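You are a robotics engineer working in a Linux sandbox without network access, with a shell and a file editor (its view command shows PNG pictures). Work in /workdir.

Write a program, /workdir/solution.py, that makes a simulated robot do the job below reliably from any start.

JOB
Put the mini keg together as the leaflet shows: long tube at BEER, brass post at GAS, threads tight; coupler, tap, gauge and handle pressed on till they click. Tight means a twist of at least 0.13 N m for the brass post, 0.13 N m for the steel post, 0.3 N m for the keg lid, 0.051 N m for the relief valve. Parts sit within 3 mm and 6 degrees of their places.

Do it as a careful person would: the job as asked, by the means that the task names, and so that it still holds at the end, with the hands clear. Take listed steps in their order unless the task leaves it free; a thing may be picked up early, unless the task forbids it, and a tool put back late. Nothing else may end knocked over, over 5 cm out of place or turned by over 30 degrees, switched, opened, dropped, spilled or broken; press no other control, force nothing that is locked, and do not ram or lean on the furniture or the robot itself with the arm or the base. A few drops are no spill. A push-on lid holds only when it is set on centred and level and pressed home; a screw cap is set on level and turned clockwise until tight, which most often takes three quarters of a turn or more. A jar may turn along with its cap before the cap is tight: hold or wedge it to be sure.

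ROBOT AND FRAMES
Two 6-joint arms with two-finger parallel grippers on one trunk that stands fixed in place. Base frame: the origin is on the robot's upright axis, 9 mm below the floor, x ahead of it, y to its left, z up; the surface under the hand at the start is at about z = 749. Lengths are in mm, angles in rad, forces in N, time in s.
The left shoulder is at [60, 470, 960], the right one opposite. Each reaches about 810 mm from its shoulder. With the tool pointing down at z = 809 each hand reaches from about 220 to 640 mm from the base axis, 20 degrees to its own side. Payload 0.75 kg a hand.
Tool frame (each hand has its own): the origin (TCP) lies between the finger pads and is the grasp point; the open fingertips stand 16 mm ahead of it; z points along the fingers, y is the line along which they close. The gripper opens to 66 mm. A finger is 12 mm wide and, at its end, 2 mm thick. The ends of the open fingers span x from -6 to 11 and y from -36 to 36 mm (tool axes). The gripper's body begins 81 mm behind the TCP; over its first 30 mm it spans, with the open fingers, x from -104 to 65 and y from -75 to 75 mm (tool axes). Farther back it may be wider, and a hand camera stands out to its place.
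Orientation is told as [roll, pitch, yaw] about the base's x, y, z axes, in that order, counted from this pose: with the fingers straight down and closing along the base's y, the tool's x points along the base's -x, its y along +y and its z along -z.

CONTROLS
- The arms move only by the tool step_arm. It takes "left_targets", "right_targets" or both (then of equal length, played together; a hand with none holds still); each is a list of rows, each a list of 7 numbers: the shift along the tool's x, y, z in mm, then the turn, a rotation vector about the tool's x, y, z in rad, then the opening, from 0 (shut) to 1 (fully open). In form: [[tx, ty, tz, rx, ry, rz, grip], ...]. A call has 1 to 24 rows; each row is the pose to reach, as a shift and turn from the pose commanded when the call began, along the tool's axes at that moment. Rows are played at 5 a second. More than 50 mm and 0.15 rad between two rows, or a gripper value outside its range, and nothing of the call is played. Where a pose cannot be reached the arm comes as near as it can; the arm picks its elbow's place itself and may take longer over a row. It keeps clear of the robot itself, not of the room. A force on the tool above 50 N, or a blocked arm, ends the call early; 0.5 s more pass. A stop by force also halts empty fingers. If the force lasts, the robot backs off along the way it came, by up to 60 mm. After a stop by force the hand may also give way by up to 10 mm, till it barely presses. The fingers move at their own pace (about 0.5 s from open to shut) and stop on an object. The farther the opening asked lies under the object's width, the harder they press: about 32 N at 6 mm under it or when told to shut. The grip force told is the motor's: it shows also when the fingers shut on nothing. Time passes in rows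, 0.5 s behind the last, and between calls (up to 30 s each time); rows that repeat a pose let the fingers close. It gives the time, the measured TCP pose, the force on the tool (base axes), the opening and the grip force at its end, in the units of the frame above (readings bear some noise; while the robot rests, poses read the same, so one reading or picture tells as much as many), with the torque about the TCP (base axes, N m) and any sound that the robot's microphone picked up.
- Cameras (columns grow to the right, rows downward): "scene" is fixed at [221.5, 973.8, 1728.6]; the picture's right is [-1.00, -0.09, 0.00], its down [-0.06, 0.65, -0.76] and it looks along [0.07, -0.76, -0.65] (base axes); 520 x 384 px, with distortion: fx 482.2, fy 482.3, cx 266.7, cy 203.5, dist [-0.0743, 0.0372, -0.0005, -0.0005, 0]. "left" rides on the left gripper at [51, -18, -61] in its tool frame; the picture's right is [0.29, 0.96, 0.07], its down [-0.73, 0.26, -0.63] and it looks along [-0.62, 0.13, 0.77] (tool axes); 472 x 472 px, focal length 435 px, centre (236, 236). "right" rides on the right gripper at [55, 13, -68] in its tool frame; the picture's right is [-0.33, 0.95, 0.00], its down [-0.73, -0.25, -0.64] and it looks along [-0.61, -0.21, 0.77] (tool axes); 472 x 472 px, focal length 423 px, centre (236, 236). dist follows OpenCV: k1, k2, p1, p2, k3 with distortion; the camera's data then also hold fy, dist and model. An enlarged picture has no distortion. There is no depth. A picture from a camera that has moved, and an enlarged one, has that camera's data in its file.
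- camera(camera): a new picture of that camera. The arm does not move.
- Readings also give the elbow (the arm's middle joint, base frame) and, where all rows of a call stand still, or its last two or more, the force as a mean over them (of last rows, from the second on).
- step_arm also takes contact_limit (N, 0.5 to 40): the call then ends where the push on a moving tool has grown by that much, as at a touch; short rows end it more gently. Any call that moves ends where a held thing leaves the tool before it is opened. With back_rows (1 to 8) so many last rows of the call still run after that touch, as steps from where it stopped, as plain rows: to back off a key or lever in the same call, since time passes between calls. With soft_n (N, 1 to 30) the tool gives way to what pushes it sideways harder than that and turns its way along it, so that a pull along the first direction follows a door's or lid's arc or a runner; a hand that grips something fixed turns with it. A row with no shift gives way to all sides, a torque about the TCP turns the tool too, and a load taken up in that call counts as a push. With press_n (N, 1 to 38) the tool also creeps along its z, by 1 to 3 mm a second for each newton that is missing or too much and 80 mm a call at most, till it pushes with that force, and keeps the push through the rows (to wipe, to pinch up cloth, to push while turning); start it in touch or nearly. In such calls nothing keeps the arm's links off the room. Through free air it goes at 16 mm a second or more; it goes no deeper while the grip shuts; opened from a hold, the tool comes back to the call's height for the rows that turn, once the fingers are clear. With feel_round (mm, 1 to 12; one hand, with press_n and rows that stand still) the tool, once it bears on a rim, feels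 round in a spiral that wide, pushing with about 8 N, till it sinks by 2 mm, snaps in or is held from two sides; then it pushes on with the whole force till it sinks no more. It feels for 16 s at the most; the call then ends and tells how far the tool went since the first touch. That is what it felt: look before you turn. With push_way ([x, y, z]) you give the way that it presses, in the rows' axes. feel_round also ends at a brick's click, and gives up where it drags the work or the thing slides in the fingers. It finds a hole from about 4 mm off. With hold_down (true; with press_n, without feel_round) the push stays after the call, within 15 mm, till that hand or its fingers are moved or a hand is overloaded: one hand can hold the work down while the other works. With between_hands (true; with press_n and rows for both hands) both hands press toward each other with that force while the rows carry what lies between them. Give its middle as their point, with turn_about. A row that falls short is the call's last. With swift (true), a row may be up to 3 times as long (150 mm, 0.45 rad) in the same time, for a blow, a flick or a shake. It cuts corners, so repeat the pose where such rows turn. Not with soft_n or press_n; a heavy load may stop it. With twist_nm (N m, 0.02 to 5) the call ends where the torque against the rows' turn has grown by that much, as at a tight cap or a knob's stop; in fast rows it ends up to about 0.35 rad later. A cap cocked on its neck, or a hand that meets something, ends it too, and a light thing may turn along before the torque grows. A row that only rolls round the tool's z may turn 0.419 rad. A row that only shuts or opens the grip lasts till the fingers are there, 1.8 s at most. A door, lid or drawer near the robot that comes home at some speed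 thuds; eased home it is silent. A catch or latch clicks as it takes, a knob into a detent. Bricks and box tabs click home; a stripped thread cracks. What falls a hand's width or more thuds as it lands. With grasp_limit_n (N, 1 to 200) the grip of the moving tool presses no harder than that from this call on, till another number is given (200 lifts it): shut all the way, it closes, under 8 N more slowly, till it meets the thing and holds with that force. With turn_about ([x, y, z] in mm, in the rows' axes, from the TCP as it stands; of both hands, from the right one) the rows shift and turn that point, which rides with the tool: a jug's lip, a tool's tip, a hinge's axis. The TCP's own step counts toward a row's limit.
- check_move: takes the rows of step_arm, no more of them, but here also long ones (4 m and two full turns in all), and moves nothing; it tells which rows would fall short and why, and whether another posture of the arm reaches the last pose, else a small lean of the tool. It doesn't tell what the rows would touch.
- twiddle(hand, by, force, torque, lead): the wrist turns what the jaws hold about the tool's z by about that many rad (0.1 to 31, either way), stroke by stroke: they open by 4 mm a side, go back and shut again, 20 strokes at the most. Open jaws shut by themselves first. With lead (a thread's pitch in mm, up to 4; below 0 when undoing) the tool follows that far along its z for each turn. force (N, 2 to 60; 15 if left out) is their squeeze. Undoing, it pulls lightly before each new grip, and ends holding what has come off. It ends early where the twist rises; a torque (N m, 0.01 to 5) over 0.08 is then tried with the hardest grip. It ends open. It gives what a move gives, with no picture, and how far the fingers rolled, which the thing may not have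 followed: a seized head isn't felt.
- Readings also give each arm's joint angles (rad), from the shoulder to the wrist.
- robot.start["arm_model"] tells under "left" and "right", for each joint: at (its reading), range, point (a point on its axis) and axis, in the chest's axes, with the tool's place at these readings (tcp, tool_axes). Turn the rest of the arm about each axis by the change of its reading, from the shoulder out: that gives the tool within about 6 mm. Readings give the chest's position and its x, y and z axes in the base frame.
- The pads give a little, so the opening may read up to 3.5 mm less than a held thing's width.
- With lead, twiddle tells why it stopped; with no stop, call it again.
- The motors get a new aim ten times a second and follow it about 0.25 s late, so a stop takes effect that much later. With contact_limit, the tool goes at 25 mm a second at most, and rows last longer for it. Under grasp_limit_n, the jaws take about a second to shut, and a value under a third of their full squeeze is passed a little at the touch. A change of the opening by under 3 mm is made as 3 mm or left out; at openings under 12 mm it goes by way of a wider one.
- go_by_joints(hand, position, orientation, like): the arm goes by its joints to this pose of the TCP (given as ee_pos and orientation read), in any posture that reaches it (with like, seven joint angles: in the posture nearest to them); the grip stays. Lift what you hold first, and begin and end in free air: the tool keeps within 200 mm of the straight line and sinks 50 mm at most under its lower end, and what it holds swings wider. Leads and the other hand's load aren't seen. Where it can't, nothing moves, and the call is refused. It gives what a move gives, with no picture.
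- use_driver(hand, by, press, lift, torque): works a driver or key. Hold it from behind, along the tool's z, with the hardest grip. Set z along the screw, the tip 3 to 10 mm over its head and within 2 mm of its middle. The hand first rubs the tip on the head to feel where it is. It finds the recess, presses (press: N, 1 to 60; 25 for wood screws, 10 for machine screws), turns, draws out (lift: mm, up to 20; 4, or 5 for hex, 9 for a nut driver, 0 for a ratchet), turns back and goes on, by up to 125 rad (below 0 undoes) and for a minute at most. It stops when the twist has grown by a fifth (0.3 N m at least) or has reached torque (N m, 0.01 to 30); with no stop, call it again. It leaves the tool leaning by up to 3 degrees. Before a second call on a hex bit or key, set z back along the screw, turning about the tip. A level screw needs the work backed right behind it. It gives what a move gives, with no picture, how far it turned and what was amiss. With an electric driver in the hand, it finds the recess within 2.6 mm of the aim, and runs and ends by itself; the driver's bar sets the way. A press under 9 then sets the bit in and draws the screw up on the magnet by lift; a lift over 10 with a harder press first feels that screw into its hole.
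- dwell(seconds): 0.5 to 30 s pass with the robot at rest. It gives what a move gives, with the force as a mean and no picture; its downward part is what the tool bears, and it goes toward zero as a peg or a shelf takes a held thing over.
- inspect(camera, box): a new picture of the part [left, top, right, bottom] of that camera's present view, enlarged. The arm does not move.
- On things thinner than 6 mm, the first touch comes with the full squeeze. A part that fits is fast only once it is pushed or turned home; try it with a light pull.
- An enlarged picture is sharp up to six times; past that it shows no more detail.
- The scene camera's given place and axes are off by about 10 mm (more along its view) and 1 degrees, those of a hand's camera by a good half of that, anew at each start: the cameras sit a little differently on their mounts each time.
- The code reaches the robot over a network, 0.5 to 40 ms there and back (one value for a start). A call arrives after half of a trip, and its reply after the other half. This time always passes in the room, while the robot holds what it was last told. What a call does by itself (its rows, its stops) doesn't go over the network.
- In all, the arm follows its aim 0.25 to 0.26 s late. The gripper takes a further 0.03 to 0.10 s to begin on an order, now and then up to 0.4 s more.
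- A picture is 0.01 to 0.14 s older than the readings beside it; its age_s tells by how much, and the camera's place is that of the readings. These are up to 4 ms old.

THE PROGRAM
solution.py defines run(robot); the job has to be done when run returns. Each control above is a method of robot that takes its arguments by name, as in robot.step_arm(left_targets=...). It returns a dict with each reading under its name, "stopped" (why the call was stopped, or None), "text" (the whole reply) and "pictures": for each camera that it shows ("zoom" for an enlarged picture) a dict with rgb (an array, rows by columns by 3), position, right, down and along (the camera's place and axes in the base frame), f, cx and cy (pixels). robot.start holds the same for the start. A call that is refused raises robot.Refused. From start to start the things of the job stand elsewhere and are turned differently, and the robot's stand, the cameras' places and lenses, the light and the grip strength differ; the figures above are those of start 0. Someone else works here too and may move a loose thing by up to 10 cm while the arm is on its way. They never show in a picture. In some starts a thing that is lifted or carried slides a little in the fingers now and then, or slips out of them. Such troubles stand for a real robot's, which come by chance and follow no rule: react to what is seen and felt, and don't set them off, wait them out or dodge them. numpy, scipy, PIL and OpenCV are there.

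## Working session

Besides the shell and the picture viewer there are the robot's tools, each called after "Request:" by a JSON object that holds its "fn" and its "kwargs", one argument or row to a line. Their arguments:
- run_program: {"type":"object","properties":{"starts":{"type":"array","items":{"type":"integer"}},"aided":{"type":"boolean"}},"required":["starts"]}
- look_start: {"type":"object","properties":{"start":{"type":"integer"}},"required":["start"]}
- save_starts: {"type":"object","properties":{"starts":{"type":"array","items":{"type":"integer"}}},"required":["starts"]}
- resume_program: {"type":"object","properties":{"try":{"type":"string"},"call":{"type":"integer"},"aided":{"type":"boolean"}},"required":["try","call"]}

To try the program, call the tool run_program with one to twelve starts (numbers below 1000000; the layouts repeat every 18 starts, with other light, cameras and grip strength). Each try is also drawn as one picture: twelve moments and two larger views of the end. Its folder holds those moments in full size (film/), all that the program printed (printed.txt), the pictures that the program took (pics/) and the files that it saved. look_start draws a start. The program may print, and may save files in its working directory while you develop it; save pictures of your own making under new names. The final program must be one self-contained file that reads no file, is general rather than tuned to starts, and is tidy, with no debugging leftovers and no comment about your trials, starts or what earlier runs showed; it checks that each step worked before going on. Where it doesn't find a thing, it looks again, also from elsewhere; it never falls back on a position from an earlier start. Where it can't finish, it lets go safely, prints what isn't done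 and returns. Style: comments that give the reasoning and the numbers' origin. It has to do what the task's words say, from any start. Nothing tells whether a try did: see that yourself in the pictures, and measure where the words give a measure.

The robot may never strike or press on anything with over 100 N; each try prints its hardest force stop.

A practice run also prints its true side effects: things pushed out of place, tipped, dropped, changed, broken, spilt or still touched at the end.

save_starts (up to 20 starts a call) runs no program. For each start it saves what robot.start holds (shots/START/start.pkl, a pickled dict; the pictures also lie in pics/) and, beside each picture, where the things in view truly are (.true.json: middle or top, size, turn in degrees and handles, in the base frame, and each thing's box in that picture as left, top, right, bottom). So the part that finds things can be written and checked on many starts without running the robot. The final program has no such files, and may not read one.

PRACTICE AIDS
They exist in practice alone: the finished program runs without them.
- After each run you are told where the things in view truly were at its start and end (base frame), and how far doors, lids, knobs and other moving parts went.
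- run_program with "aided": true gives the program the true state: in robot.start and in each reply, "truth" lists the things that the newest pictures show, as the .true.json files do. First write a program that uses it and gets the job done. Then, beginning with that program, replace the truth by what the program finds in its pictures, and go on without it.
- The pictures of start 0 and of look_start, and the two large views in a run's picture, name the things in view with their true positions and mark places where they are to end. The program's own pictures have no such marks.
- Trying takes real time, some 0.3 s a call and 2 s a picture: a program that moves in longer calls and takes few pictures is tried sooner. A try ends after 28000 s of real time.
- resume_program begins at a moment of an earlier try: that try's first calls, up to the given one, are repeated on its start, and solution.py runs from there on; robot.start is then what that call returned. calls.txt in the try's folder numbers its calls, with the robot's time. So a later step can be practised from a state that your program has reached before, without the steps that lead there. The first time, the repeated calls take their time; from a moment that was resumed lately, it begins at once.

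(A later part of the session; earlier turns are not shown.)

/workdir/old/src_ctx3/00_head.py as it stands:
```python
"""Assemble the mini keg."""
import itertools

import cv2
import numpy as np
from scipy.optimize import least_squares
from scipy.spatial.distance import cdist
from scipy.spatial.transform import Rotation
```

```bash
cd /workdir && cat src/00_head.py src/10_geometry.py src/25_parts.py src/35_chain.py src/40_room.py
```

```text
"""Assemble the mini keg."""
import collections
import contextlib
import functools
import itertools

import cv2
import numpy as np
from scipy import ndimage
from scipy.optimize import least_squares, linear_sum_assignment
from scipy.spatial.distance import cdist
from scipy.spatial.transform import Rotation
# ---------------------------------------------------------------------------
# Rigid-body helpers. A pose is a 4x4 matrix; lengths are mm, angles rad.
# ---------------------------------------------------------------------------
EX, EY, EZ = np.eye(3)
DOWN = np.diag([-1.0, 1.0, -1.0])  # the tool's axes at orientation [0, 0, 0]


def norm(v):
    return np.linalg.norm(v, axis=-1)


def unit(v):
    v = np.asarray(v, float)
    return v / np.maximum(norm(v), 1e-12)[..., None]


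def wrap(angle):
    return (angle + np.pi) % (2 * np.pi) - np.pi


def heading(v):
    return np.arctan2(v[1], v[0])


def rot(vector):
    return cv2.Rodrigues(np.array(vector, float))[0]


def rotvec(R):
    return Rotation.from_matrix(R[..., :3, :3]).as_rotvec()


def rx(angle):
    return rot(EX * angle)


def ry(angle):
    return rot(EY * angle)


def rz(angle):
    return rot(EZ * angle)


def angle_between(a, b):
    return np.arctan2(norm(np.cross(a, b)), np.dot(a, b))


def swing(a, b):
    """The smallest rotation that takes direction a to direction b."""
    return rot(unit(np.cross(a, b)) * angle_between(a, b))


def pose(R=np.eye(3), p=(0, 0, 0)):
    T = np.eye(4)
    T[:3, :3], T[:3, 3] = R, p
    return T


def at(x, y, z):
    return pose(p=(x, y, z))


def inv(T):
    return pose(T[:3, :3].T, -T[:3, :3].T @ T[:3, 3])


def apply(T, points):
    return np.asarray(points, float) @ T[:3, :3].T + T[:3, 3]


def shifted(T, shift):
    return pose(T[:3, :3], T[:3, 3] + shift)


def nudged(T, step):
    """T shifted by step[:3] and turned about its own origin by step[3:]."""
    return pose(rot(step[3:]) @ T[:3, :3], T[:3, 3] + step[:3])


def difference(A, B):
    """The step for which nudged(B, step) is A."""
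    return np.concatenate([(A - B)[..., :3, 3], rotvec(A[..., :3, :3] @ np.swapaxes(B[..., :3, :3], -1, -2))], -1)


def lever(arm):
    """Turns a step of a pose into the step of a point that is fixed to it by that arm."""
    return np.block([[np.eye(3), np.cross(arm, np.eye(3))], [np.zeros((3, 3)), np.eye(3)]])


def turned_about(T, R, point):
    return pose(R @ T[:3, :3], point + R @ (T[:3, 3] - point))
# ---------------------------------------------------------------------------
# The parts, measured in close-up pictures of the smallest kit. All parts of a
# kit share one scale, which the calibration finds. A part's origin is the middle
# of the end that goes on first, and its z points up once it is fitted. Barb,
# spout and dial point along -y. The keg's origin is the middle of its top face,
# and its x points from GAS to BEER.
# ---------------------------------------------------------------------------
PORT, KEG_HEIGHT, KEG_RADIUS = 62.8, 143.6, 91.9


def rod(start, end, radius, rim, colour):
    way = np.subtract(end, start)
    rows = [(radius, 0, 0, colour), (radius, norm(way), rim, colour), (0, norm(way), 0, colour)]
    return Solid(rows, pose(swing(EZ, unit(way)), start))


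def port_shape(x, colour):
    return Solid([(17.57, 0, 1, colour), (12.83, 0, 0.4, "steel"), (12.83, 1.7, 0, "steel"), (12.33, 2.2, 0.4, "steel"),
                  (6.85, 2.2, 0, "steel"), (6.85, 10.28, 0, "steel"), (5.95, 11.18, 0.3, "steel"),
                  (4.24, 11.18, 1, "hole"), (4.24, 0, 0, "hole")], at(x, 0, 0))


def tube_shape(length):
    return [Solid([(0, 0, 0, "steel"), (3.79, 0, 0.5, "steel"), (3.79, length - 1.93, 0, "steel"),
                   (6.485, length - 1.93, 0.5, "steel"), (6.485, length, 1, "steel"), (3.4, length, 0.6, "hole"),
                   (3.4, length - 9, 0, "hole")])]


def post_shape(metal):
    return [Solid([(7.47, 0, 0, metal), (10.5, 0, 0.7, metal), (10.5, 13.24, 0.7, metal), (9.14, 13.24, 0, metal)], sides=6),
            Solid([(7.47, 8, 0, "hole"), (7.47, 0, 1, metal), (9.14, 0, 0, metal), (9.14, 13.24, 0.3, metal),
                   (9.14, 23.14, 1, "black"), (9.14, 24.86, 1, metal), (9.14, 30.38, 0, metal), (7.87, 31.55, 0.3, metal),
                   (4.18, 31.55, 0.7, "hole"), (4.18, 27, 0, "hole")])]


def socket_body(colour):
    return Solid([(10.78, 15, 0, "hole"), (10.78, 0, 1, colour), (15.1, 0, 0.7, colour), (15.1, 11.48, 0.5, colour),
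                  (13.23, 11.48, 0, colour), (13.23, 18.78, 0.3, colour), (13.23, 40.18, 0.3, colour),
                  (10.46, 43.09, 0.3, colour), (3.75, 43.09, 0.3, "steel"), (3.75, 53, 0, "steel"),
                  (3.15, 53.64, 0.4, "steel"), (0, 53.64, 0, "steel")])


SHAPES = {
    "keg": [Solid([(0, -KEG_HEIGHT, 0, "black"), (90.4, -KEG_HEIGHT, 0, "black"), (KEG_RADIUS, -142.1, 0, "black"),
                   (KEG_RADIUS, -122.6, 0, "black"), (90.26, -121.6, 0.5, "steel")]
                  + [(80.81 + 9.45 * np.cos(a), 9.45 * (np.sin(a) - 1), 0, "steel") for a in np.linspace(0, np.pi / 2, 6)]
                  + [(22.69, 0, 0, "steel"), (22.69, 15.97, 0, "steel"), (21.93, 16.87, 0.4, "steel"),
                     (19.72, 16.87, 1, "hole"), (19.72, 0, 0, "hole")]),
            port_shape(-PORT, "yellow"), port_shape(PORT, "black")],
    "short tube": tube_shape(44.89),
    "long tube": tube_shape(143.2),
    "poppet": [Solid([(0, 0, 0, "steel"), (1.3, 0, 0, "steel"), (2.3, 1, 0.3, "steel"), (2.3, 5.55, 0, "steel"),
                      (4.7, 5.55, 0, "steel"), (5.25, 6.1, 0.3, "steel"), (5.25, 8.05, 0.3, "steel"), (5.2, 19.45, 1, "red"),
                      (5.2, 21.39, 0.2, "red"), (3.6, 23.1, 0, "red"), (2.9, 23.1, 1, "steel"), (2, 25.87, 0.4, "steel"),
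                      (0, 25.87, 0, "steel")])],
    "brass post": post_shape("brass"),
    "steel post": post_shape("steel"),
    "seal": [Solid([(23.72, 0.3, 0, "red"), (24, 0, 0, "red"), (27.45, 0, 0, "red"), (27.75, 0.3, 0, "red"),
                    (27.75, 4.45, 0, "red"), (27.45, 4.75, 0.3, "red"), (24, 4.75, 0.3, "red"), (23.72, 4.45, 0, "red"),
                    (23.72, 0.3, 0, "red"), (24, 0, 0, "red")])],
    "lid": [Solid([(23, 0, 0, "steel"), (27.8, 0, 0.5, "steel"), (27.8, 14.79, 1, "steel"), (26.2, 17.02, 1, "steel"),
                   (3.78, 17.02, 0, "steel"), (3.78, 23.2, 0, "steel"), (3.1, 23.95, 0.3, "steel"), (0, 23.95, 0, "steel")])],
    "valve": [Solid([(4.2, 6, 0, "hole"), (4.2, 0, 1, "blue"), (8.95, 0, 0.7, "blue"), (9.03, 8.3, 0.2, "blue"),
                     (9.03, 16.01, 0.5, "blue"), (5.62, 19.98, 0.5, "blue"), (1.68, 19.98, 0.7, "steel"),
                     (1.68, 24.92, 0.4, "steel"), (0, 24.92, 0, "steel")])],
    "coupler": [socket_body("grey"), rod((0, -12, 31.46), (0, -28.64, 31.46), 4.35, 0.5, "steel")],
    "tap": [socket_body("black"), rod((0, -12, 32.63), (0, -36.78, 32.63), 3.82, 0, "steel"),
            rod((0, -36.78, 32.63), (0, -44.23, 18.09), 3.82, 0.5, "steel")],
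    "gauge": [Solid([(4.4, 8, 0, "hole"), (4.4, 0, 1, "brass"), (8.19, 0, 0.7, "brass"), (8.19, 11.06, 0.7, "brass"),
                     (5.82, 11.06, 0, "brass"), (5.82, 16, 0, "brass")]),
              Solid([(0, -8.57, 0, "black"), (17.21, -8.57, 0.4, "black"), (19.1, -6.68, 0.4, "black"),
                     (19.1, 8.57, 1, "white"), (0, 8.57, 0, "white")], pose(rx(np.pi / 2), (0, 0, 34.54)))],
    "handle": [Solid([(4.2, 8, 0, "hole"), (4.2, 0, 1, "steel"), (8.15, 0, 0.7, "steel"), (8.15, 11.03, 1, "wood"),
                      (11.5, 55.51, 0, "wood"), (10.49, 60.23, 0.2, "wood"), (6.84, 62.93, 0.2, "wood"),
                      (0, 62.93, 0, "wood")])],
    "rack": [box(199.7, 57, 28.5)],
    "board": [box(209.1, 66.6, 9.5), box(65, 4.7, 17, -66, 10.5), box(65, 4.7, 17, -66, -10.5),
              rod((10, 0, 9.5), (10, 0, 19), 3.8, 1, "wood"), rod((76, 0, 9.5), (76, 0, 19), 3.8, 1, "wood")],
}
SLOTS = (-78, -26, 26, 78)  # the rack's holes
RACKED = {"short tube": 4, "long tube": 4, "poppet": 23}  # how high over the table these stand in them

# How a part can rest: its axis' tilt from upright and its spin about that axis, in degrees.
RESTS = {
    "short tube": [(0, 0), (86.4, 0), (180, 0)], "long tube": [(0, 0), (88.9, 0)], "poppet": [(0, 0), (90, 0)],
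    "brass post": [(0, 0), (90, 0), (180, 0)], "steel post": [(0, 0), (90, 0), (180, 0)], "seal": [(0, 0)], "lid": [(0, 0)],
    "valve": [(0, 0), (90, 0)], "coupler": [(0, 0), (93.4, 20), (93.4, 160)], "tap": [(0, 0), (93.8, 14), (93.8, 166)],
    "gauge": [(0, 0), (90, 90), (90, -90)], "handle": [(0, 0), (86.4, 0)],
}
# Where the fingers may pinch a part: the height on its axis, the width there, and what speaks against it. The short
# tube's flange, the posts' hexagon and the rim of the gauge's dial hold less steadily than the rest.
POST_PINCHES = [(23.5, 18.3, 0), (7, 21, 1), (7, 23.8, 1)]
SOCKET_PINCHES = [(34, 26.45, 0), (26, 26.45, 0), (19.5, 26.45, 0), (7, 30.2, 0)]
PINCHES = {
    "short tube": [(27, 7.58, 0), (30, 7.58, 0), (34, 7.58, 0), (32, 11.6, 3)], "long tube": [(122, 7.58, 0)],
    "poppet": [(17, 10.5, 0)], "brass post": POST_PINCHES, "steel post": POST_PINCHES, "seal": [(6.3, 4.5, 0)],
    "lid": [(9, 55.6, 0)], "valve": [(11, 18.05, 0)], "coupler": SOCKET_PINCHES, "tap": SOCKET_PINCHES,
    "gauge": [(34.5, 17.14, 0), (34.5, 38.2, 0.3)], "handle": [(35, 20.3, 0)],
}
SEAL_WALL = 25.6  # the soft seal stays round only if it is pinched by its wall, this far from its axis
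POINTED = ("coupler", "tap", "gauge")  # the parts whose spin shows in the leaflet's view from above
TOPPLY = ("long tube", "poppet")  # these do not stand by themselves

# The leaflet's steps. Each seat has its x on the keg and three heights of the part's origin over the keg's top: where
# it first meets its seat, where the fingers let it go, and where it ends once it has dropped, been screwed or clicked.
Seat = collections.namedtuple("Seat", "name x entry loose home")
SEATS = [Seat("long tube", PORT, 11.2, -99, -130.1), Seat("short tube", -PORT, 11.2, -5, -31.8),
         Seat("poppet", -PORT, 13.1, 7.5, 7.5), Seat("poppet", PORT, 13.1, 7.5, 7.5),
         Seat("brass post", -PORT, 33.5, 6.6, 2.3), Seat("steel post", PORT, 33.5, 6.6, 2.3),
         Seat("seal", 0, 19, 17.5, 0), Seat("lid", 0, 16.9, 9.5, 4.4), Seat("valve", 0, 28.4, 26.2, 21.4),
         Seat("coupler", -PORT, 34, 17.1, 16.3), Seat("tap", PORT, 34, 17.1, 16.3),
         Seat("gauge", -PORT, 70, 60, 59.4), Seat("handle", PORT, 70, 60, 59.4)]
# Threads: the twist that the job asks for (N m), the fingertips' height on the part, and the squeeze (N) for running it down.
THREADS = {"brass post": (0.13, 16, 10), "steel post": (0.13, 16, 10), "lid": (0.3, 6, 9), "valve": (0.051, 5, 7)}
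# Push fits: the height of the face that the fingertips press on, and how far they are open there, to clear a stud.
PUSHES = {"coupler": (43.09, 13), "tap": (43.09, 13), "gauge": (53.64, 4), "handle": (62.93, 3)}
# ---------------------------------------------------------------------------
# An arm's geometry. Lengths and ranges are those of robot.start["arm_model"];
# the ranges are narrowed a little, and the elbow is kept from stretching straight.
# ---------------------------------------------------------------------------
UPPER_ARM, CRANK, FOREARM, HAND = 305.85, 0.19595, 300.0, 199.7
LOWEST = np.array([-3.0, -1.7, 0.45, -3.0, -1.78, -3.0])
HIGHEST = np.array([3.0, 1.19, 2.9, 3.0, 2.15, 3.0])
STRAIGHT_WRIST = 0.3  # with less bend than this, small turns of the tool swing the forearm round
WIDEST = 66.0


def spins(axis, angles):
    """Rotation matrices about one axis, for an array of angles."""
    cross = np.cross(np.eye(3), axis)
    angles = np.asarray(angles)[..., None, None]
    return np.eye(3) + np.sin(angles) * cross + (1 - np.cos(angles)) * (cross @ cross)


class Chain:
    """Joint readings to tool pose and back.

    The errors are what the readings don't know of: six joint offsets, the tilt (2)
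    and shift (3) of the shoulder, and the three links' lengths.
    """

    def __init__(self, shoulder, errors=np.zeros(14)):
        self.offsets = errors[:6]
        self.base = pose(rot([errors[6], errors[7], 0]), shoulder + errors[8:11])
        self.upper, self.fore, self.hand = np.array([UPPER_ARM, FOREARM, HAND]) + errors[11:14]

    def links(self, joints):
        """Elbow, wrist and tool pose, for one posture or an array of them."""
        q = (joints + self.offsets).T
        waist = self.base[:3, :3] @ spins(EZ, q[0])
        elbow = self.base[:3, 3] + (waist @ spins(EY, q[1] + CRANK))[..., 2] * self.upper
        forearm = waist @ spins(EY, q[1] + q[2])
        wrist = elbow + forearm[..., 2] * self.fore
        T = np.zeros(wrist.shape[:-1] + (4, 4)) + np.eye(4)
        T[..., :3, :3] = forearm @ spins(EZ, q[3]) @ spins(EY, q[4]) @ spins(EZ, q[5])
        T[..., :3, 3] = wrist + T[..., :3, 2] * self.hand
        return elbow, wrist, T

    def tool(self, joints):
        return self.links(joints)[2]

    def solutions(self, T):
        """The two elbow-up postures for each tool pose (the wrist can bend either way), in range or not."""
        T = inv(self.base) @ T
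        x, y, z = np.moveaxis(T[..., :3, 3] - T[..., :3, 2] * self.hand, -1, 0)
        cosine = (x * x + y * y + z * z - self.upper ** 2 - self.fore ** 2) / (2 * self.upper * self.fore)
        bend = np.arccos(np.clip(cosine, -1, 1))
        lean = np.arctan2(np.hypot(x, y), z) - np.arctan2(self.fore * np.sin(bend), self.upper + self.fore * np.cos(bend))
        M = spins(EY, -lean - bend) @ spins(EZ, -np.arctan2(y, x)) @ T[..., :3, :3]
        M = np.moveaxis(M, (-2, -1), (0, 1))
        both = [[np.arctan2(y, x), lean - CRANK, bend + CRANK, np.arctan2(s * M[1, 2], s * M[0, 2]),
                 s * np.arctan2(np.hypot(M[0, 2], M[1, 2]), M[2, 2]), np.arctan2(s * M[2, 1], -s * M[2, 0])] for s in (1, -1)]
        return wrap(np.moveaxis(both, (0, 1), (-2, -1)) - self.offsets)

    def postures(self, T):
        """The postures for the tool poses that are in range and keep the wrist bent."""
        joints = self.solutions(T).reshape(-1, 6)
        return joints[(leeway(joints) > 0) & (np.abs(joints[:, 4]) > STRAIGHT_WRIST)]

    def nearest(self, T, near):
        """The posture for T with the wrist bent the same way as in another."""
        return self.solutions(T)[int(near[4] < 0)]

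    def line(self, start, T, step=12.0):
        """The postures along the straight way from a posture to the pose T."""
        first = self.tool(start)
        way = difference(T, first)
        count = int(max(norm(way[:3]) / step, norm(way[3:]) / 0.08)) + 1
        path = [start]
        for share in np.arange(1, count + 1) / count:
            path.append(self.nearest(nudged(first, way * share), path[-1]))
        return np.array(path[1:])


def leeway(joints):
    return np.minimum(joints - LOWEST, HIGHEST - joints).min(-1)


def fingers(opening):
    """The corners of the two fingers' front 41 mm, from their outlines in the hand cameras."""
    corners = np.array([(-1.8, 0, 16), (8.3, 0, 16), (8.3, 1.6, 16), (-1.8, 1.6, 16),
                        (-15.9, 3.84, -25), (15, 3.84, -25), (16.5, 19.5, -25), (-13.9, 19.5, -25)])
    return [(corners + EY * opening / 2) * [1, side, 1] for side in (1, -1)]


def gripper_balls():
    """Balls (x, y, z, radius in the tool frame) that cover the shut gripper, and how they move as it opens."""
    balls = []
    for side, finger in zip((0.5, -0.5), fingers(0)):
        ends = [np.vstack([end, (end[[0, 2]] + end[[1, 3]]) / 2]) for end in (finger[:4], finger[4:])]
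        for share in (0, 0.15, 0.35, 0.6, 0.9, 1.3, 1.75):
            balls += [(*point, 0, side) for point in ends[0] + share * (ends[1] - ends[0])]
    balls += [(x, y, -96, 17, 0) for x in (-16, 16) for y in (-61, -31, 0, 31, 61)]  # the fingers' rail
    balls += [(55, y, z, 15, 0) for y in (-12, 12) for z in (-75, -95)]  # the camera
    balls += [(x, 0, -115, 30, 0) for x in (-45, -85)]  # the bracket opposite it
    balls = np.array(balls + [(0, 0, z, 40, 0) for z in (-130, -165, -200)])
    return balls[:, :4], np.outer(balls[:, 4], [0, 1, 0, 0])


GRIPPER, GRIPPER_SPREAD = gripper_balls()
# ---------------------------------------------------------------------------
# What stands on the table, and how far an arm is from it.
# ---------------------------------------------------------------------------
STAND = 185.0  # the robot's own platform reaches this far ahead, as check_move shows


class Trouble(Exception):
    """A step did not work."""


class Lost(Trouble):
    """A part is not in the fingers as it should be."""


class Unreachable(Trouble):
    """No grasp brings a part to where it should go."""


class Thing:
    """A part or an obstacle. While a hand holds it, in_hand is its pose in that tool's frame."""

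    def __init__(self, name, shape, T=np.eye(4)):
        self.name, self.shape, self.T = name, shape, T
        self.in_hand = None
        self.extent = max(solid.extent for solid in shape)

    @property
    def place(self):
        return self.T[:3, 3]

    def distance(self, points):
        local = apply(inv(self.T), points)
        return np.min([solid.distance(local) for solid in self.shape], axis=0)


def sized(name, scale):
    return placed(SHAPES[name], np.eye(4), scale)


class Part(Thing):
    def __init__(self, seat, scale):
        super().__init__(seat.name, sized(seat.name, scale))
        self.seat = seat
        self.clicked = self.done = False
        self.skin, self.normals, self.colours = map(np.concatenate, zip(*[solid.surface(1.2) for solid in self.shape]))
        self.length = self.skin[:, 2].max()
        self.middle = EZ * self.length / 2
        self.shunned = []  # the arms and grasps that failed to pick it up
        self.perched = False  # whether it was just seen sitting wrongly on its seat
        # Points on the rims and along the axis stand for the part when it is carried past things.
        around = spins(EZ, np.arange(8) * np.pi / 4)[..., 0]
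        points = np.vstack([apply(solid.frame, np.vstack([around * r + EZ * z for r, z in zip(solid.r, solid.z)]
                                                         + [EZ * z for z in np.arange(solid.z.min(), solid.z.max(), 15)]))
                            for solid in self.shape])
        points = points[np.unique(np.round(points / 4), axis=0, return_index=True)[1]]
        self.balls = np.c_[points, np.zeros(len(points))]
        # Its resting poses on the level z = 0, with the middle of its axis over the origin.
        turns = [ry(tilt) @ rz(spin) for tilt, spin in np.radians(RESTS[self.name])]
        self.rests = [pose(R, [-R[0, 2] * self.length / 2, 0, -(self.skin @ R[2]).min()]) for R in turns]

    @property
    def centre(self):
        return apply(self.T, self.middle)


class Room:
    def __init__(self):
        self.table = 760.0  # the highest that the task allows, till the calibration has measured it
        self.scale = 1.07  # the middle of the kits' sizes, likewise
        self.things = [Thing("stand", [box(400, 1600, 140)], at(STAND - 205, 0, 700))]
        self.keg = Thing("keg", sized("keg", self.scale), at(450, 0, 749 + KEG_HEIGHT * self.scale))  # till it is seen
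        self.things.append(self.keg)
        # What may stand on a table that has not been surveyed: parts up to the long tube's height, and the leaflet behind.
        self.unknown = [Thing("parts", [box(700, 1500, 190)], at(540, 0, 760)), Thing("far", [box(300, 1500, 290)], at(760, 0, 760))]
        self.arms = []
        self.holders = []  # the rack and the drying board
        self.parts = []  # in the leaflet's order; those whose places are known are also among the things
        self.fitted = []  # the parts that are on their seats
        self.top = self.backdrop = None  # where the table's top is, and what stands behind it
        self.at_work = None  # the part that is being fitted
        self.chance = np.random.default_rng(0)

    @property
    def loose(self):
        return [part for part in self.parts if part not in self.fitted]

    @contextlib.contextmanager
    def unsurveyed(self):
        """Keep the arms high for a while."""
        self.things += self.unknown
        try:
            yield
        finally:
            self.forget(*self.unknown)

    def forget(self, *things):
        self.things = [thing for thing in self.things if thing not in things]

    def seat_pose(self, seat, height):
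        return self.keg.T @ at(seat.x * self.scale, 0, height * self.scale)

    def move_keg(self, T):
        for thing in self.fitted:
            thing.T = T @ inv(self.keg.T) @ thing.T
        self.keg.T = T

    def clearance(self, balls, ignore=(), enough=60.0):
        """For each set of balls, the smallest distance to the table and to what is not in a hand."""
        gaps = np.minimum(balls[..., 2] - balls[..., 3] - self.table, enough) if "table" not in ignore else (
            np.full(balls.shape[:-1], enough))
        for thing in self.things:
            if thing.in_hand is None and thing not in ignore:
                near = norm(balls[..., :3] - thing.place) - balls[..., 3] < thing.extent + enough
                if near.any():
                    gaps[near] = np.minimum(gaps[near], thing.distance(balls[near][:, :3]) - balls[near][:, 3])
        return gaps.min(-1)

    def solids(self, point, ignore=()):
        """The solids, in the base frame, that may hide what a camera looks for near the point."""
        return [solid.placed(thing.T) for thing in self.things if thing not in ignore and thing.name in SHAPES
                and (thing is self.keg or thing.distance(point) < 70) for solid in thing.shape]


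def carried(balls, T):
    """The balls at each of the poses T."""
    points = balls[..., :3] @ np.swapaxes(T[..., :3, :3], -1, -2) + T[..., None, :3, 3]
    return np.concatenate([points, np.broadcast_to(balls[..., 3:], points.shape[:-1] + (1,))], -1)
```

```bash
cd /workdir && cat src/45_arm.py src/60_grasps.py
```

```text
# ---------------------------------------------------------------------------
# Driving one arm.
# ---------------------------------------------------------------------------
STIFFNESS = np.array([70, 300, 300, 12, 45, 10])  # N m a radian, from the torques read against the joints' lags


def camera_pose(data):
    u, _, v = np.linalg.svd(np.array([data["right"], data["down"], data["along"]], float).T)
    return pose(u @ v, data["position"])


class Arm:
    """One arm with its gripper and camera.

    The robot reads and commands poses of an ideal arm (self.ideal); the calibrated
    chain (self.chain) tells where the tool truly is. Joint readings link the two.
    """

    def __init__(self, robot, side, room):
        self.robot, self.side, self.room = robot, side, room
        self.sign = 1 if side == "left" else -1
        self.signs = np.array([-self.sign, 1, 1, -self.sign, 1, -self.sign])  # the left arm counts its rolls the other way
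        self.shoulder = np.array([60.0, 470.0 * self.sign, 960.0])
        self.ideal = self.chain = Chain(self.shoulder)
        self.held = None
        self.engaged = False  # whether the fingers are round or on something
        self.drag = np.array([2.5, 8, 6, 3, 3, 3]) * 1e-3  # half the friction bands, measured in free moves
        self.way = np.zeros(6)  # the direction in which each joint was last driven
        self.lead = np.zeros(6)
        self.read(robot.start)
        self.command = self.joints - self.lag(self.joints, self.way)
        self.opening = self.width
        self.lens = robot.camera(camera=side)["pictures"][side]
        self.mount = self.given_mount = inv(self.tool) @ camera_pose(self.lens)
        room.arms.append(self)

    def read(self, reply):
        side = self.side
        T = pose(Rotation.from_euler("xyz", reply[side + "_orientation"]).as_matrix() @ DOWN, reply[side + "_ee_pos"])
        coarse = np.delete(reply[side + "_joint angles"], 2) * self.signs  # the pose is read more finely than these
        self.joints = self.ideal.nearest(T, coarse) if abs(coarse[4]) > 0.05 else coarse
        self.force, self.torque = np.array(reply[side + "_contact_force"]), np.array(reply[side + "_torque"])
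        self.width, self.reply = reply[side + "_grip_width"], reply
        if self.held:
            self.held.T = self.tool @ self.held.in_hand
        if self.room.at_work and "snap" in str(reply.get("heard")):
            self.room.at_work.clicked = True

    @property
    def eye(self):
        return apply(self.tool, self.mount[:3, 3])

    @property
    def tool(self):
        return self.chain.tool(self.joints)

    def lag(self, joints, way):
        """Reading less command, for joints that were driven that way. The shoulder's grows with the reach."""
        reach = norm((self.ideal.links(joints)[1] - self.shoulder)[:2])
        sag = np.array([0, 0.005 + 4e-5 * reach, 0.007, 0, 0.001, 0])
        return sag - way * (self.drag + [0, 2.4e-5 * reach, 0, 0, 0, 0])

    def call(self, control, **arguments):
        try:
            self.read(control(**arguments))
        except self.robot.Refused as refusal:
            raise Trouble(f"the {self.side} arm was refused a move: {refusal}") from None
        return self.reply

    def step(self, poses, **options):
        """One call of step_arm through poses of the ideal arm."""
        back = inv(self.ideal.tool(self.command))
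        rows = [[*(back @ T)[:3, 3], *rotvec(back @ T), min(self.opening / WIDEST, 1.0)] for T in poses]
        return self.call(self.robot.step_arm, **{self.side + "_targets": np.array(rows).tolist()}, **options)

    def follow(self, path, rest=0, **options):
        """Drive through the postures, leading each joint by its friction. Gives why it stopped early, or None."""
        commands, last = [self.command], self.joints
        for joints in path:
            moving = np.abs(joints - last) > 5e-4
            self.way = np.where(moving, np.sign(joints - last), self.way)
            last = np.where(moving, joints, last)
            goal = np.where(last != self.joints, last - self.lag(last, self.way), self.command)
            # A row may span 50 mm and 0.15 rad; the joints are also kept slow.
            size = difference(self.ideal.tool(goal), self.ideal.tool(commands[-1]))
            count = int(max(norm(size[:3]) / 46, norm(size[3:]) / 0.14, np.abs(goal - commands[-1]).max() / 0.2)) + 1
            commands += list(np.linspace(commands[-1], goal, count + 1)[1:])
        commands = commands[1:] + commands[-1:] * rest
        start = self.joints
        for first in range(0, len(commands), 24):
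            batch = np.array(commands[first:first + 24])
            stopped = self.step(self.ideal.tool(batch), **options)["stopped"]
            self.command = batch[-1]
            if stopped or np.abs(self.joints - self.command).max() > 0.15:
                self.forget_command()
                return stopped or "the arm did not follow"
        # Rows count from the robot's last command, which is never told: keep its estimate in step.
        self.command = self.command + 0.5 * (last != start) * (self.joints - last)
        return None

    def forget_command(self):
        """After a stop the robot commands the pose that it measures."""
        self.way, self.command = np.zeros(6), self.joints

    def drive(self, path, rest=0):
        stopped = self.follow(path, rest)
        if stopped:
            raise Trouble(f"the {self.side} arm was stopped: {stopped}")

    def line(self, T, step=12.0, rest=0):
        """Go straight toward the pose T, as far as the joints allow."""
        path = self.chain.line(self.joints, T, step)
        smooth = np.abs(np.diff(path, axis=0, prepend=[self.joints])).max(1) < 1.0
        self.drive(path[np.minimum.accumulate(smooth & (leeway(path) > -0.1))], rest)

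    def hop(self, command):
        """Go to a near command by the joints. That ends within 0.3 mm of the same place each time; rows scatter by 1 mm."""
        T = self.ideal.tool(command)
        self.call(self.robot.go_by_joints, hand=self.side, position=T[:3, 3].tolist(),
                  orientation=Rotation.from_matrix(T[:3, :3] @ DOWN).as_euler("xyz").tolist(),
                  like=np.insert(command * self.signs, 2, 0).tolist())
        self.command = command
        if self.reply["stopped"]:
            self.forget_command()
            raise Trouble(f"the {self.side} arm was stopped: {self.reply['stopped']}")

    def reach(self, T, near=None):
        """The posture for a pose that is like the present posture, or like the one given."""
        near = self.joints if near is None else near
        joints = self.chain.nearest(T, near)
        if leeway(joints) < -0.06 or np.abs(joints - near)[:5].max() > 1.5:
            raise Trouble(f"the {self.side} arm does not reach the work")
        return joints

    def aim(self, T, point, onward, tolerance, tries=5):
        """Come to the pose T so that a point of the tool is exact, ready to glide on in the direction onward.

        Every joint takes a run-up from the side it will come from, so its friction
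        lags it alike each time, and the miss of one try corrects the next.
        """
        goal = self.reach(T)
        behind = self.chain.nearest(shifted(T, -3 * onward), goal)
        self.way = np.where(goal >= behind, 1, -1)
        self.lead = self.lag(goal, self.way)
        run_up = behind - self.way * 0.007 + self.lead - self.lag(goal, -self.way)
        for attempt in range(tries):
            self.hop(run_up - self.lead)
            self.hop(goal - self.lead)
            miss = apply(self.tool, point) - apply(T, point)
            log("   aim", miss)
            if norm(miss - 0.6 * (miss @ onward) * onward) < tolerance:
                break
            if norm(miss) > 15:
                raise Trouble(f"something is in the {self.side} arm's way")
            self.lead = self.lead + np.clip(self.joints - goal, -0.02, 0.02) * (0.6 if attempt else 1.0)

    def glide(self, T):
        """Go on to a near pose with the lead that the last aim found."""
        self.hop(self.reach(T) - self.lead)

    def haul(self, T):
        """Go to a near pose in any direction."""
        goal = self.reach(T)
        self.reverse(np.where(np.abs(goal - self.joints) > 0.004, np.sign(goal - self.joints), self.way))
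        self.hop(goal - self.lead)

    def reverse(self, way):
        """Change the lead for joints that are now to be driven another way."""
        self.lead = self.lead + self.lag(self.joints, way) - self.lag(self.joints, self.way)
        self.way = way

    def levers(self, joints, point):
        """Each joint's torque (N m) for a newton that a point of the tool presses down with."""
        heights = carried(np.r_[point, 0][None], self.chain.tool(joints + 1e-3 * np.eye(7, 6)))[:, 0, 2]
        return heights[6] - heights[:6]

    def bear(self, T, point, force):
        """Press straight down with a point of the tool, keeping the pose T but for its height.

        The joints are springs, so each is commanded on by its share of the load. A command that just lies
        deeper would load them unevenly, and tilt the tool and shove the keg.
        """
        goal = self.reach(shifted(T, EZ * (apply(self.tool, point) - apply(T, point))))
        levers = self.levers(goal, point)
        self.reverse(np.where(np.abs(levers) > 0.03, np.sign(levers), self.way))
        give = (self.joints - goal) * [0, 0, 0, 1, 1, 0]
        self.lead = self.lead + 0.5 * (give - np.clip(give, -0.008, 0.008))
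        self.hop(goal - self.lead + force * levers / STIFFNESS)

    def relax(self):
        """Command the place where the arm is, so that it does not spring when it lets go."""
        self.way = np.zeros(6)
        self.lead = self.lag(self.joints, self.way)
        self.hop(self.joints - self.lead)

    def roll(self, angle, step, **options):
        """Turn the last joint alone. Gives why it stopped early, or None."""
        count = int(abs(angle) / step) + 1
        commands = np.linspace(self.command, self.command + np.eye(6)[5] * angle, count + 1)[np.r_[1:count + 1, count]]
        for first in range(0, len(commands), 24):
            batch = commands[first:first + 24]
            if self.step(self.ideal.tool(batch), **options)["stopped"]:
                self.forget_command()
                break
            self.command = batch[-1]
        return self.reply["stopped"]

    def grip(self, opening, **options):
        self.opening = opening
        return self.step([self.ideal.tool(self.command)] * 2, **options)

    def balls(self, joints, opening=None, load=None):
        """Balls that cover gripper, load and arm in the postures."""
        elbow, wrist, T = self.chain.links(np.atleast_2d(joints))
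        local = GRIPPER + GRIPPER_SPREAD * np.reshape(max(self.width, self.opening) if opening is None else opening, (-1, 1, 1))
        if load is not None:
            local = np.vstack([local[0], load])
        links = np.stack([elbow + (end - elbow) * share for end in (wrist, self.shoulder) for share in np.arange(0, 1, 0.17)], 1)
        return np.concatenate([carried(local, T), np.concatenate([links, np.full(links.shape[:2] + (1,), 40)], -1)], 1)

    def clearance(self, joints, ignore=(), opening=None, load=None, enough=60.0):
        """For each posture, how far the arm is from the room and from the other arm."""
        balls = self.balls(joints, opening, load)
        gaps = self.room.clearance(balls, ignore, enough)
        for other in self.room.arms:
            if other is not self and other not in ignore:
                theirs = other.balls(other.joints)[0]
                near = balls[:, :, 1] * other.sign > (theirs[:, 1] * other.sign).min() - 110 - enough
                apart = np.full(near.shape, np.inf)
                apart[near] = (cdist(balls[near][:, :3], theirs[:, :3]) - theirs[:, 3]).min(1) - balls[near][:, 3]
                gaps = np.minimum(gaps, apart.min(1) - 30)  # the robot refuses to bring its arms much nearer than that
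        return gaps

    def sweep(self, start, end):
        """Postures evenly spaced in the joints, a row apart."""
        tools = self.chain.tool(np.linspace(start, end, 9))
        shift = norm(np.diff(tools[:, :3, 3], axis=0)).max() * 8
        turn = np.linalg.norm(np.diff(tools[:, :3, :3], axis=0), axis=(1, 2)).max() * 8 / np.sqrt(2)
        return np.linspace(start, end, int(max(shift / 40, turn / 0.13, np.abs(end - start).max() / 0.18)) + 2)[1:]

    def route(self, goal, margin=35.0):
        """A free way to a posture: straight in the joints if it can be, else by way of postures higher up."""
        load = carried(self.held.balls, self.held.in_hand) if self.held else None
        ends = np.array([self.joints, goal])
        end_places, end_gaps = self.chain.tool(ends)[:, :3, 3], self.clearance(ends, load=load)

        def free(start, end):
            path = self.sweep(start, end)
            path = np.linspace(start, end, 2 * len(path) + 1)
            if np.sin(path[:, 1] + CRANK + 0.5 * (path[:, 2] - CRANK)).min() < 0.2:  # over the shoulder, rows lose the waist's angle
                return False
            # Near an end that is itself close to something, the margin grows with the distance from that end.
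            away = norm(self.chain.tool(path)[:, None, :3, 3] - end_places)
            return np.all(self.clearance(path, load=load) >= np.minimum((end_gaps - 2 + 0.2 * away).min(1), margin))

        if free(*ends):
            return self.sweep(*ends)
        chance = np.random.default_rng(0)
        for attempt in range(300):
            vias = ends + chance.normal(0, 0.004 * attempt ** 0.8, (2, 6)) * [1, 1, 1, 2, 2, 2]
            vias[:, 1] -= chance.uniform(0.5, 1) * min(0.1 + 0.03 * attempt, 0.8)  # leaning back lifts the hand
            legs = list(zip([ends[0], *vias], [*vias, goal]))
            if leeway(vias).min() > 0 and np.abs(vias[:, 4]).min() > STRAIGHT_WRIST and all(free(*legs[i]) for i in (1, 0, 2)):
                return np.vstack([self.sweep(*leg) for leg in legs])
        raise Trouble(f"the {self.side} arm has no free way")

    def travel(self, goal, rest=2):
        """Go to a posture. Rows can't tell the two rolls apart where the wrist is straight, so that stretch is hopped."""
        path = self.route(goal)
        bends = np.abs(np.r_[self.joints[4], path[:, 4]])
        straight = np.minimum(bends[:-1], bends[1:]) < STRAIGHT_WRIST - 0.05
        for stretch in np.split(np.arange(len(path)), np.flatnonzero(np.diff(straight)) + 1):
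            last = stretch[-1] == len(path) - 1
            if straight[stretch[0]]:
                for index in stretch[::-8][::-1]:
                    self.way = np.sign(path[index] - self.joints)
                    self.hop(path[index] - self.lag(path[index], self.way))
                stretch = stretch[-1:] if last else []
            if len(stretch):
                self.drive(path[stretch], rest * last)

    def look(self, point=None, span=0.0):
        """A picture, enlarged so as to show span mm round the point."""
        camera = self.tool @ self.mount
        full = self.lens["rgb"].shape[0]
        corner, size = np.zeros(2), full
        if point is not None:
            local = apply(inv(camera), point)
            depth = max(local[2], 20.0)
            size = int(np.clip(span * self.lens["f"] / depth, full / 6, full))
            middle = local[:2] / depth * self.lens["f"] + [self.lens["cx"], self.lens["cy"]]
            corner = np.clip(middle - size / 2, 0, full - size)
        corner = corner.astype(int)
        reply = self.robot.inspect(camera=self.side, box=np.r_[corner, corner + size].tolist())
        picture = Picture(reply["pictures"]["zoom"], camera)
        cover_fingers(picture, self.room.arms)
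        return picture


def cover_fingers(picture, arms, holder=None):
    """Mark the fingers as unseen. Of the holder's, only one that stands in front of what it holds."""
    picture.free[:], picture.cache = 1, {}
    for arm in arms:
        for side, finger in zip((1, -1), fingers(arm.width)):
            corners = apply(arm.tool, np.vstack([finger[:4], finger[:4] + 1.4 * (finger[4:] - finger[:4])]))
            behind = arm is holder and side * apply(inv(arm.tool), picture.eye)[1] < arm.width / 2
            if not behind and apply(inv(picture.camera), corners)[:, 2].min() > 1:
                picture.cover(corners)
# ---------------------------------------------------------------------------
# Choosing grasps. A lying part has to be stood up on its way, so the grasp must
# suit both the place where it lies and the place where it goes.
# ---------------------------------------------------------------------------
PINCH = np.array([3.0, 0.0, 11.0])  # the middle of the pads, 5 mm behind their ends
BACK_OFF = 40.0  # the hand comes and goes along its fingers from this far
LIFT = 45.0  # clears the rack, which is up to 33 mm high
SPINS = np.arange(24) * np.pi / 12


def turns_about_z(angles):
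    T = np.zeros((len(angles), 4, 4)) + np.eye(4)
    T[:, :3, :3] = spins(EZ, angles)
    return T


def opening_for(width):
    return np.minimum(width + 14, WIDEST)


def pinch_pose(height, spin, tilt, flip):
    R = rz(spin) @ ry(-tilt) @ DOWN @ rz(flip)
    return pose(R, EZ * height - R @ PINCH)


@functools.lru_cache(maxsize=None)
def list_grasps(part, scale):
    """Rows of tool pose in the part's frame, width, family and cost.

    Grasps of a round part that differ only by a spin about its axis are one family.
    """
    rows = []
    asides = (SEAL_WALL, -SEAL_WALL) if part.name == "seal" else (0,)
    choices = itertools.product(PINCHES[part.name], np.radians(np.arange(0, 151, 10)), (0, np.pi), asides)
    for family, ((height, width, drawback), tilt, flip, aside) in enumerate(choices, 1):
        near = part.skin[np.abs(part.skin[:, 2] - height * scale) < 45]
        for number, spin in enumerate(SPINS):
            T = pinch_pose(height * scale, spin, tilt, flip) @ at(0, aside * scale, 0)
            # What the closing fingers, taken 1 mm wider, meet first must be the pinch, not a flange or a barb.
            x, y, z = apply(inv(T), near).T
            behind = 16 - z
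            between = (behind > -1) & (x > -2.8 - 0.344 * behind) & (x < 9.3 + 0.2 * behind)
            if aside or abs(2 * np.max((np.abs(y) - 0.05 * behind)[between], initial=0) + 0.3 - width * scale) < 1.2:
                cost = drawback + tilt * {"seal": 3.0, "lid": 1.0}.get(part.name, 0.05)  # flat parts are best taken from above
                rows.append((T, width * scale, family * len(SPINS) + number * (part.name in POINTED), cost))
    return rows


class Grasps:
    """All grasps of a part. The one in which it is held, if it is, comes first."""

    def __init__(self, room, part):
        rows = list_grasps(part, room.scale)
        for arm in room.arms:
            if arm.held is part:
                turns = turns_about_z(SPINS[:1] if part.name in POINTED else SPINS)
                rows = [(turn @ inv(part.in_hand) @ at(0, 0, -2), arm.width, 0, 0.0) for turn in turns] + rows  # 2 mm are forgiven
        self.poses, self.widths, self.families, self.costs = map(np.array, zip(*rows))

    def best_of_family(self, costs):
        best = np.full(self.families.max() + 1, np.inf)
        np.minimum.at(best, self.families, costs)
        return best[self.families]


def reach_costs(arm, tools, openings, rise, ignore, back=BACK_OFF):
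    """How awkward each tool pose is (infinite where it can't be worked in), and the posture for it.

    The hand must also be free to back off from there and to rise. A stretched elbow is dear, as it moves in jerks.
    """
    stations = np.stack([tools, tools @ at(0, 0, -back), at(0, 0, rise) @ tools, at(0, 0, rise / 3) @ tools], 1)
    joints = np.swapaxes(arm.chain.solutions(stations), 1, 2)
    room_left, bend = leeway(joints).min(2), np.abs(joints[..., 4]).min(2)
    costs = (0.05 / (np.abs(room_left) + 0.05) + 0.2 / np.maximum(bend - 0.2, 0.01)
             + 0.15 / np.maximum(joints[:, :, [0, 3], 2].min(2) - 0.35, 0.1) ** 2 + 0.02 * norm(joints[:, :, 0] - arm.joints))
    costs[(room_left < 0) | (bend < STRAIGHT_WRIST + 0.05) | (np.ptp(joints, axis=2).max(2) > 1.2)] = np.inf
    rows, branch = np.arange(len(tools)), costs.argmin(1)
    costs, joints, openings = costs[rows, branch], joints[rows, branch], np.broadcast_to(openings, len(tools))
    for station in range(stations.shape[1]):
        left = np.flatnonzero(np.isfinite(costs))
        if len(left):
            balls = arm.balls(joints[left, station], openings[left])
            balls[..., 3] += np.where(balls[..., 3] > 0, 6, 0)  # the fingers may come nearer than the body
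            gaps = arm.room.clearance(balls, ignore, 15.0)
            costs[left] += np.where(gaps > 1.2, 1.0 / np.maximum(gaps, 1), np.inf)
    return costs, joints[:, 0]


def free_spots(room, part, count, keep_off=None):
    """Places on the table with room round them, spread over where the arms work best."""
    spots = np.array(list(itertools.product(np.arange(250, 570, 25), np.arange(-550, 551, 25), [room.table])))
    gaps = room.clearance(np.c_[spots + 5 * EZ, np.zeros(len(spots))][:, None], [part, "table"], 100.0)
    gaps = np.minimum(gaps, on_grid(distance_to(~room.top), spots) - 20)
    gaps = np.minimum(gaps, room.keg.distance(spots + 5 * EZ) - 25)
    if keep_off is not None:
        gaps = np.minimum(gaps, keep_off(spots) - 40)
    spots, gaps = spots[gaps > 50], gaps[gaps > 50]
    merits, chosen = gaps - 0.1 * np.abs(spots[:, 1]), []
    while len(chosen) < count and np.isfinite(merits).any():
        chosen.append(spots[merits.argmax()])
        merits[norm(spots - chosen[-1]) < 130] = -np.inf
    return chosen


def table_poses(part, spots):
    """Poses in which a part can be put down at the spots, each with its extra cost."""
    yaws = turns_about_z(SPINS[::2])
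    face = [part.name in POINTED, part.name in POINTED, 1]
    lying = sorted((rest for rest in part.rests if abs(rest[2, 2]) < 0.5), key=lambda rest: norm((rest - part.T)[2, :3] * face))
    poses = [(yaw @ rest, 1.0) for yaw in yaws for rest in lying[:1]]
    if part.name not in TOPPLY:
        slender = part.length > 4 * part.shape[0].r[2]
        poses += [(yaw, 2.0 if slender else 0.5) for yaw in (yaws if part.name in POINTED else yaws[:1])]
    if part.in_hand is not None:  # the last resort for one that has swung: just as it hangs under an upright hand
        hanging = pose(DOWN) @ part.in_hand
        lowest = min(apply(hanging, part.skin)[:, 2].min(), -16)
        poses += [(yaw @ at(0, 0, -lowest) @ hanging, 8.0) for yaw in yaws[::3]]
    return [(at(*spot) @ T, cost) for spot in spots for T, cost in poses]


def stopovers(room, part):
    """Poses in which a part can be put down to be taken anew."""
    found = table_poses(part, free_spots(room, part, 5))
    if part.name not in TOPPLY + ("seal", "lid", "short tube"):
        # Beside the neck a level hand has room, as its body hangs over the keg's edge.
        found += [(room.keg.T @ at(0, side * 60 * room.scale, 0) @ T, cost + 0.5)
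                  for side in (1, -1) for T, cost in table_poses(part, [np.zeros(3)])
                  if T[2, 2] == 1 and (side * T[1, 1] < 0.6 or part.name != "tap")]
    return found


class Move:
    """One arm's way with a part: the grasp, the pose to bring it to, and the postures at both ends."""

    def __init__(self, room, part, goals, rise, shunned):
        """Plan the first move of the cheapest way to one of the goals, which are poses with extra costs.

        Each mention of an arm and a grasp among the shunned makes the like of it dearer.
        """
        grasps = Grasps(room, part)

        def reach(T, height, wanted):
            costs, postures = np.full(wanted.shape, np.inf), np.zeros(wanted.shape + (6,))
            for side, arm in enumerate(room.arms):
                pick = wanted[side]
                if pick.any() and norm(T[:3, 3] - arm.shoulder) < 830 + part.length:
                    costs[side, pick], postures[side, pick] = reach_costs(
                        arm, T @ grasps.poses[pick], opening_for(grasps.widths[pick]), height, [part])
            costs += grasps.costs
            return costs, postures, np.array([grasps.best_of_family(row) for row in costs])

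        every = np.ones((2, len(grasps.poses)), bool)
        here, there, _ = reach(part.T, LIFT, every & (part.in_hand is None))
        here[[arm.held is part for arm in room.arms], 0] = 0
        for arm, grasp in shunned:
            here[room.arms.index(arm)] += 2.0 * (norm((grasps.poses - grasp)[:, :3, 2]) < 0.3)
        takeable = np.isfinite([grasps.best_of_family(row) for row in here])
        places, onward = goals, [cost for _, cost in goals]
        ends = [reach(T, rise, takeable) for T, _ in goals]
        if min(cost + (here + end[2]).min() for end, cost in zip(ends, onward)) > 5:
            stops = stopovers(room, part)
            places, onward = goals + stops, onward + [np.inf] * len(stops)
            ends = [reach(T, rise, every) for T, _ in goals] + [reach(T, LIFT, every) for T, _ in stops]
            for _ in range(2):  # up to two stopovers
                best = np.min([cost + end[2] for end, cost in zip(ends, onward)], axis=0)
                onward[len(goals):] = [cost + (end[2] + best).min() for end, (_, cost) in zip(ends[len(goals):], stops)]
        totals = np.array([cost + here + end[2] for end, cost in zip(ends, onward)])
        end, side, first = np.unravel_index(totals.argmin(), totals.shape)
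        self.cost = totals.min()
        if not np.isfinite(self.cost):
            raise Unreachable(f"no grasp brings the {part.name} to its place")
        last = np.where(grasps.families == grasps.families[first], ends[end][0][side], np.inf).argmin()
        self.arm, self.final = room.arms[side], end < len(goals)
        self.grasp, self.width = grasps.poses[first], grasps.widths[first]
        self.target = places[end][0] @ grasps.poses[last] @ inv(self.grasp)
        self.postures = there[side, first], ends[end][1][side, last]
        log("plan", part.name, self.arm.side, self.cost, self.final, "tilt", np.arccos(-self.grasp[2, 2]), self.width, self.target[:3, 3], self.target[2, 2])
```

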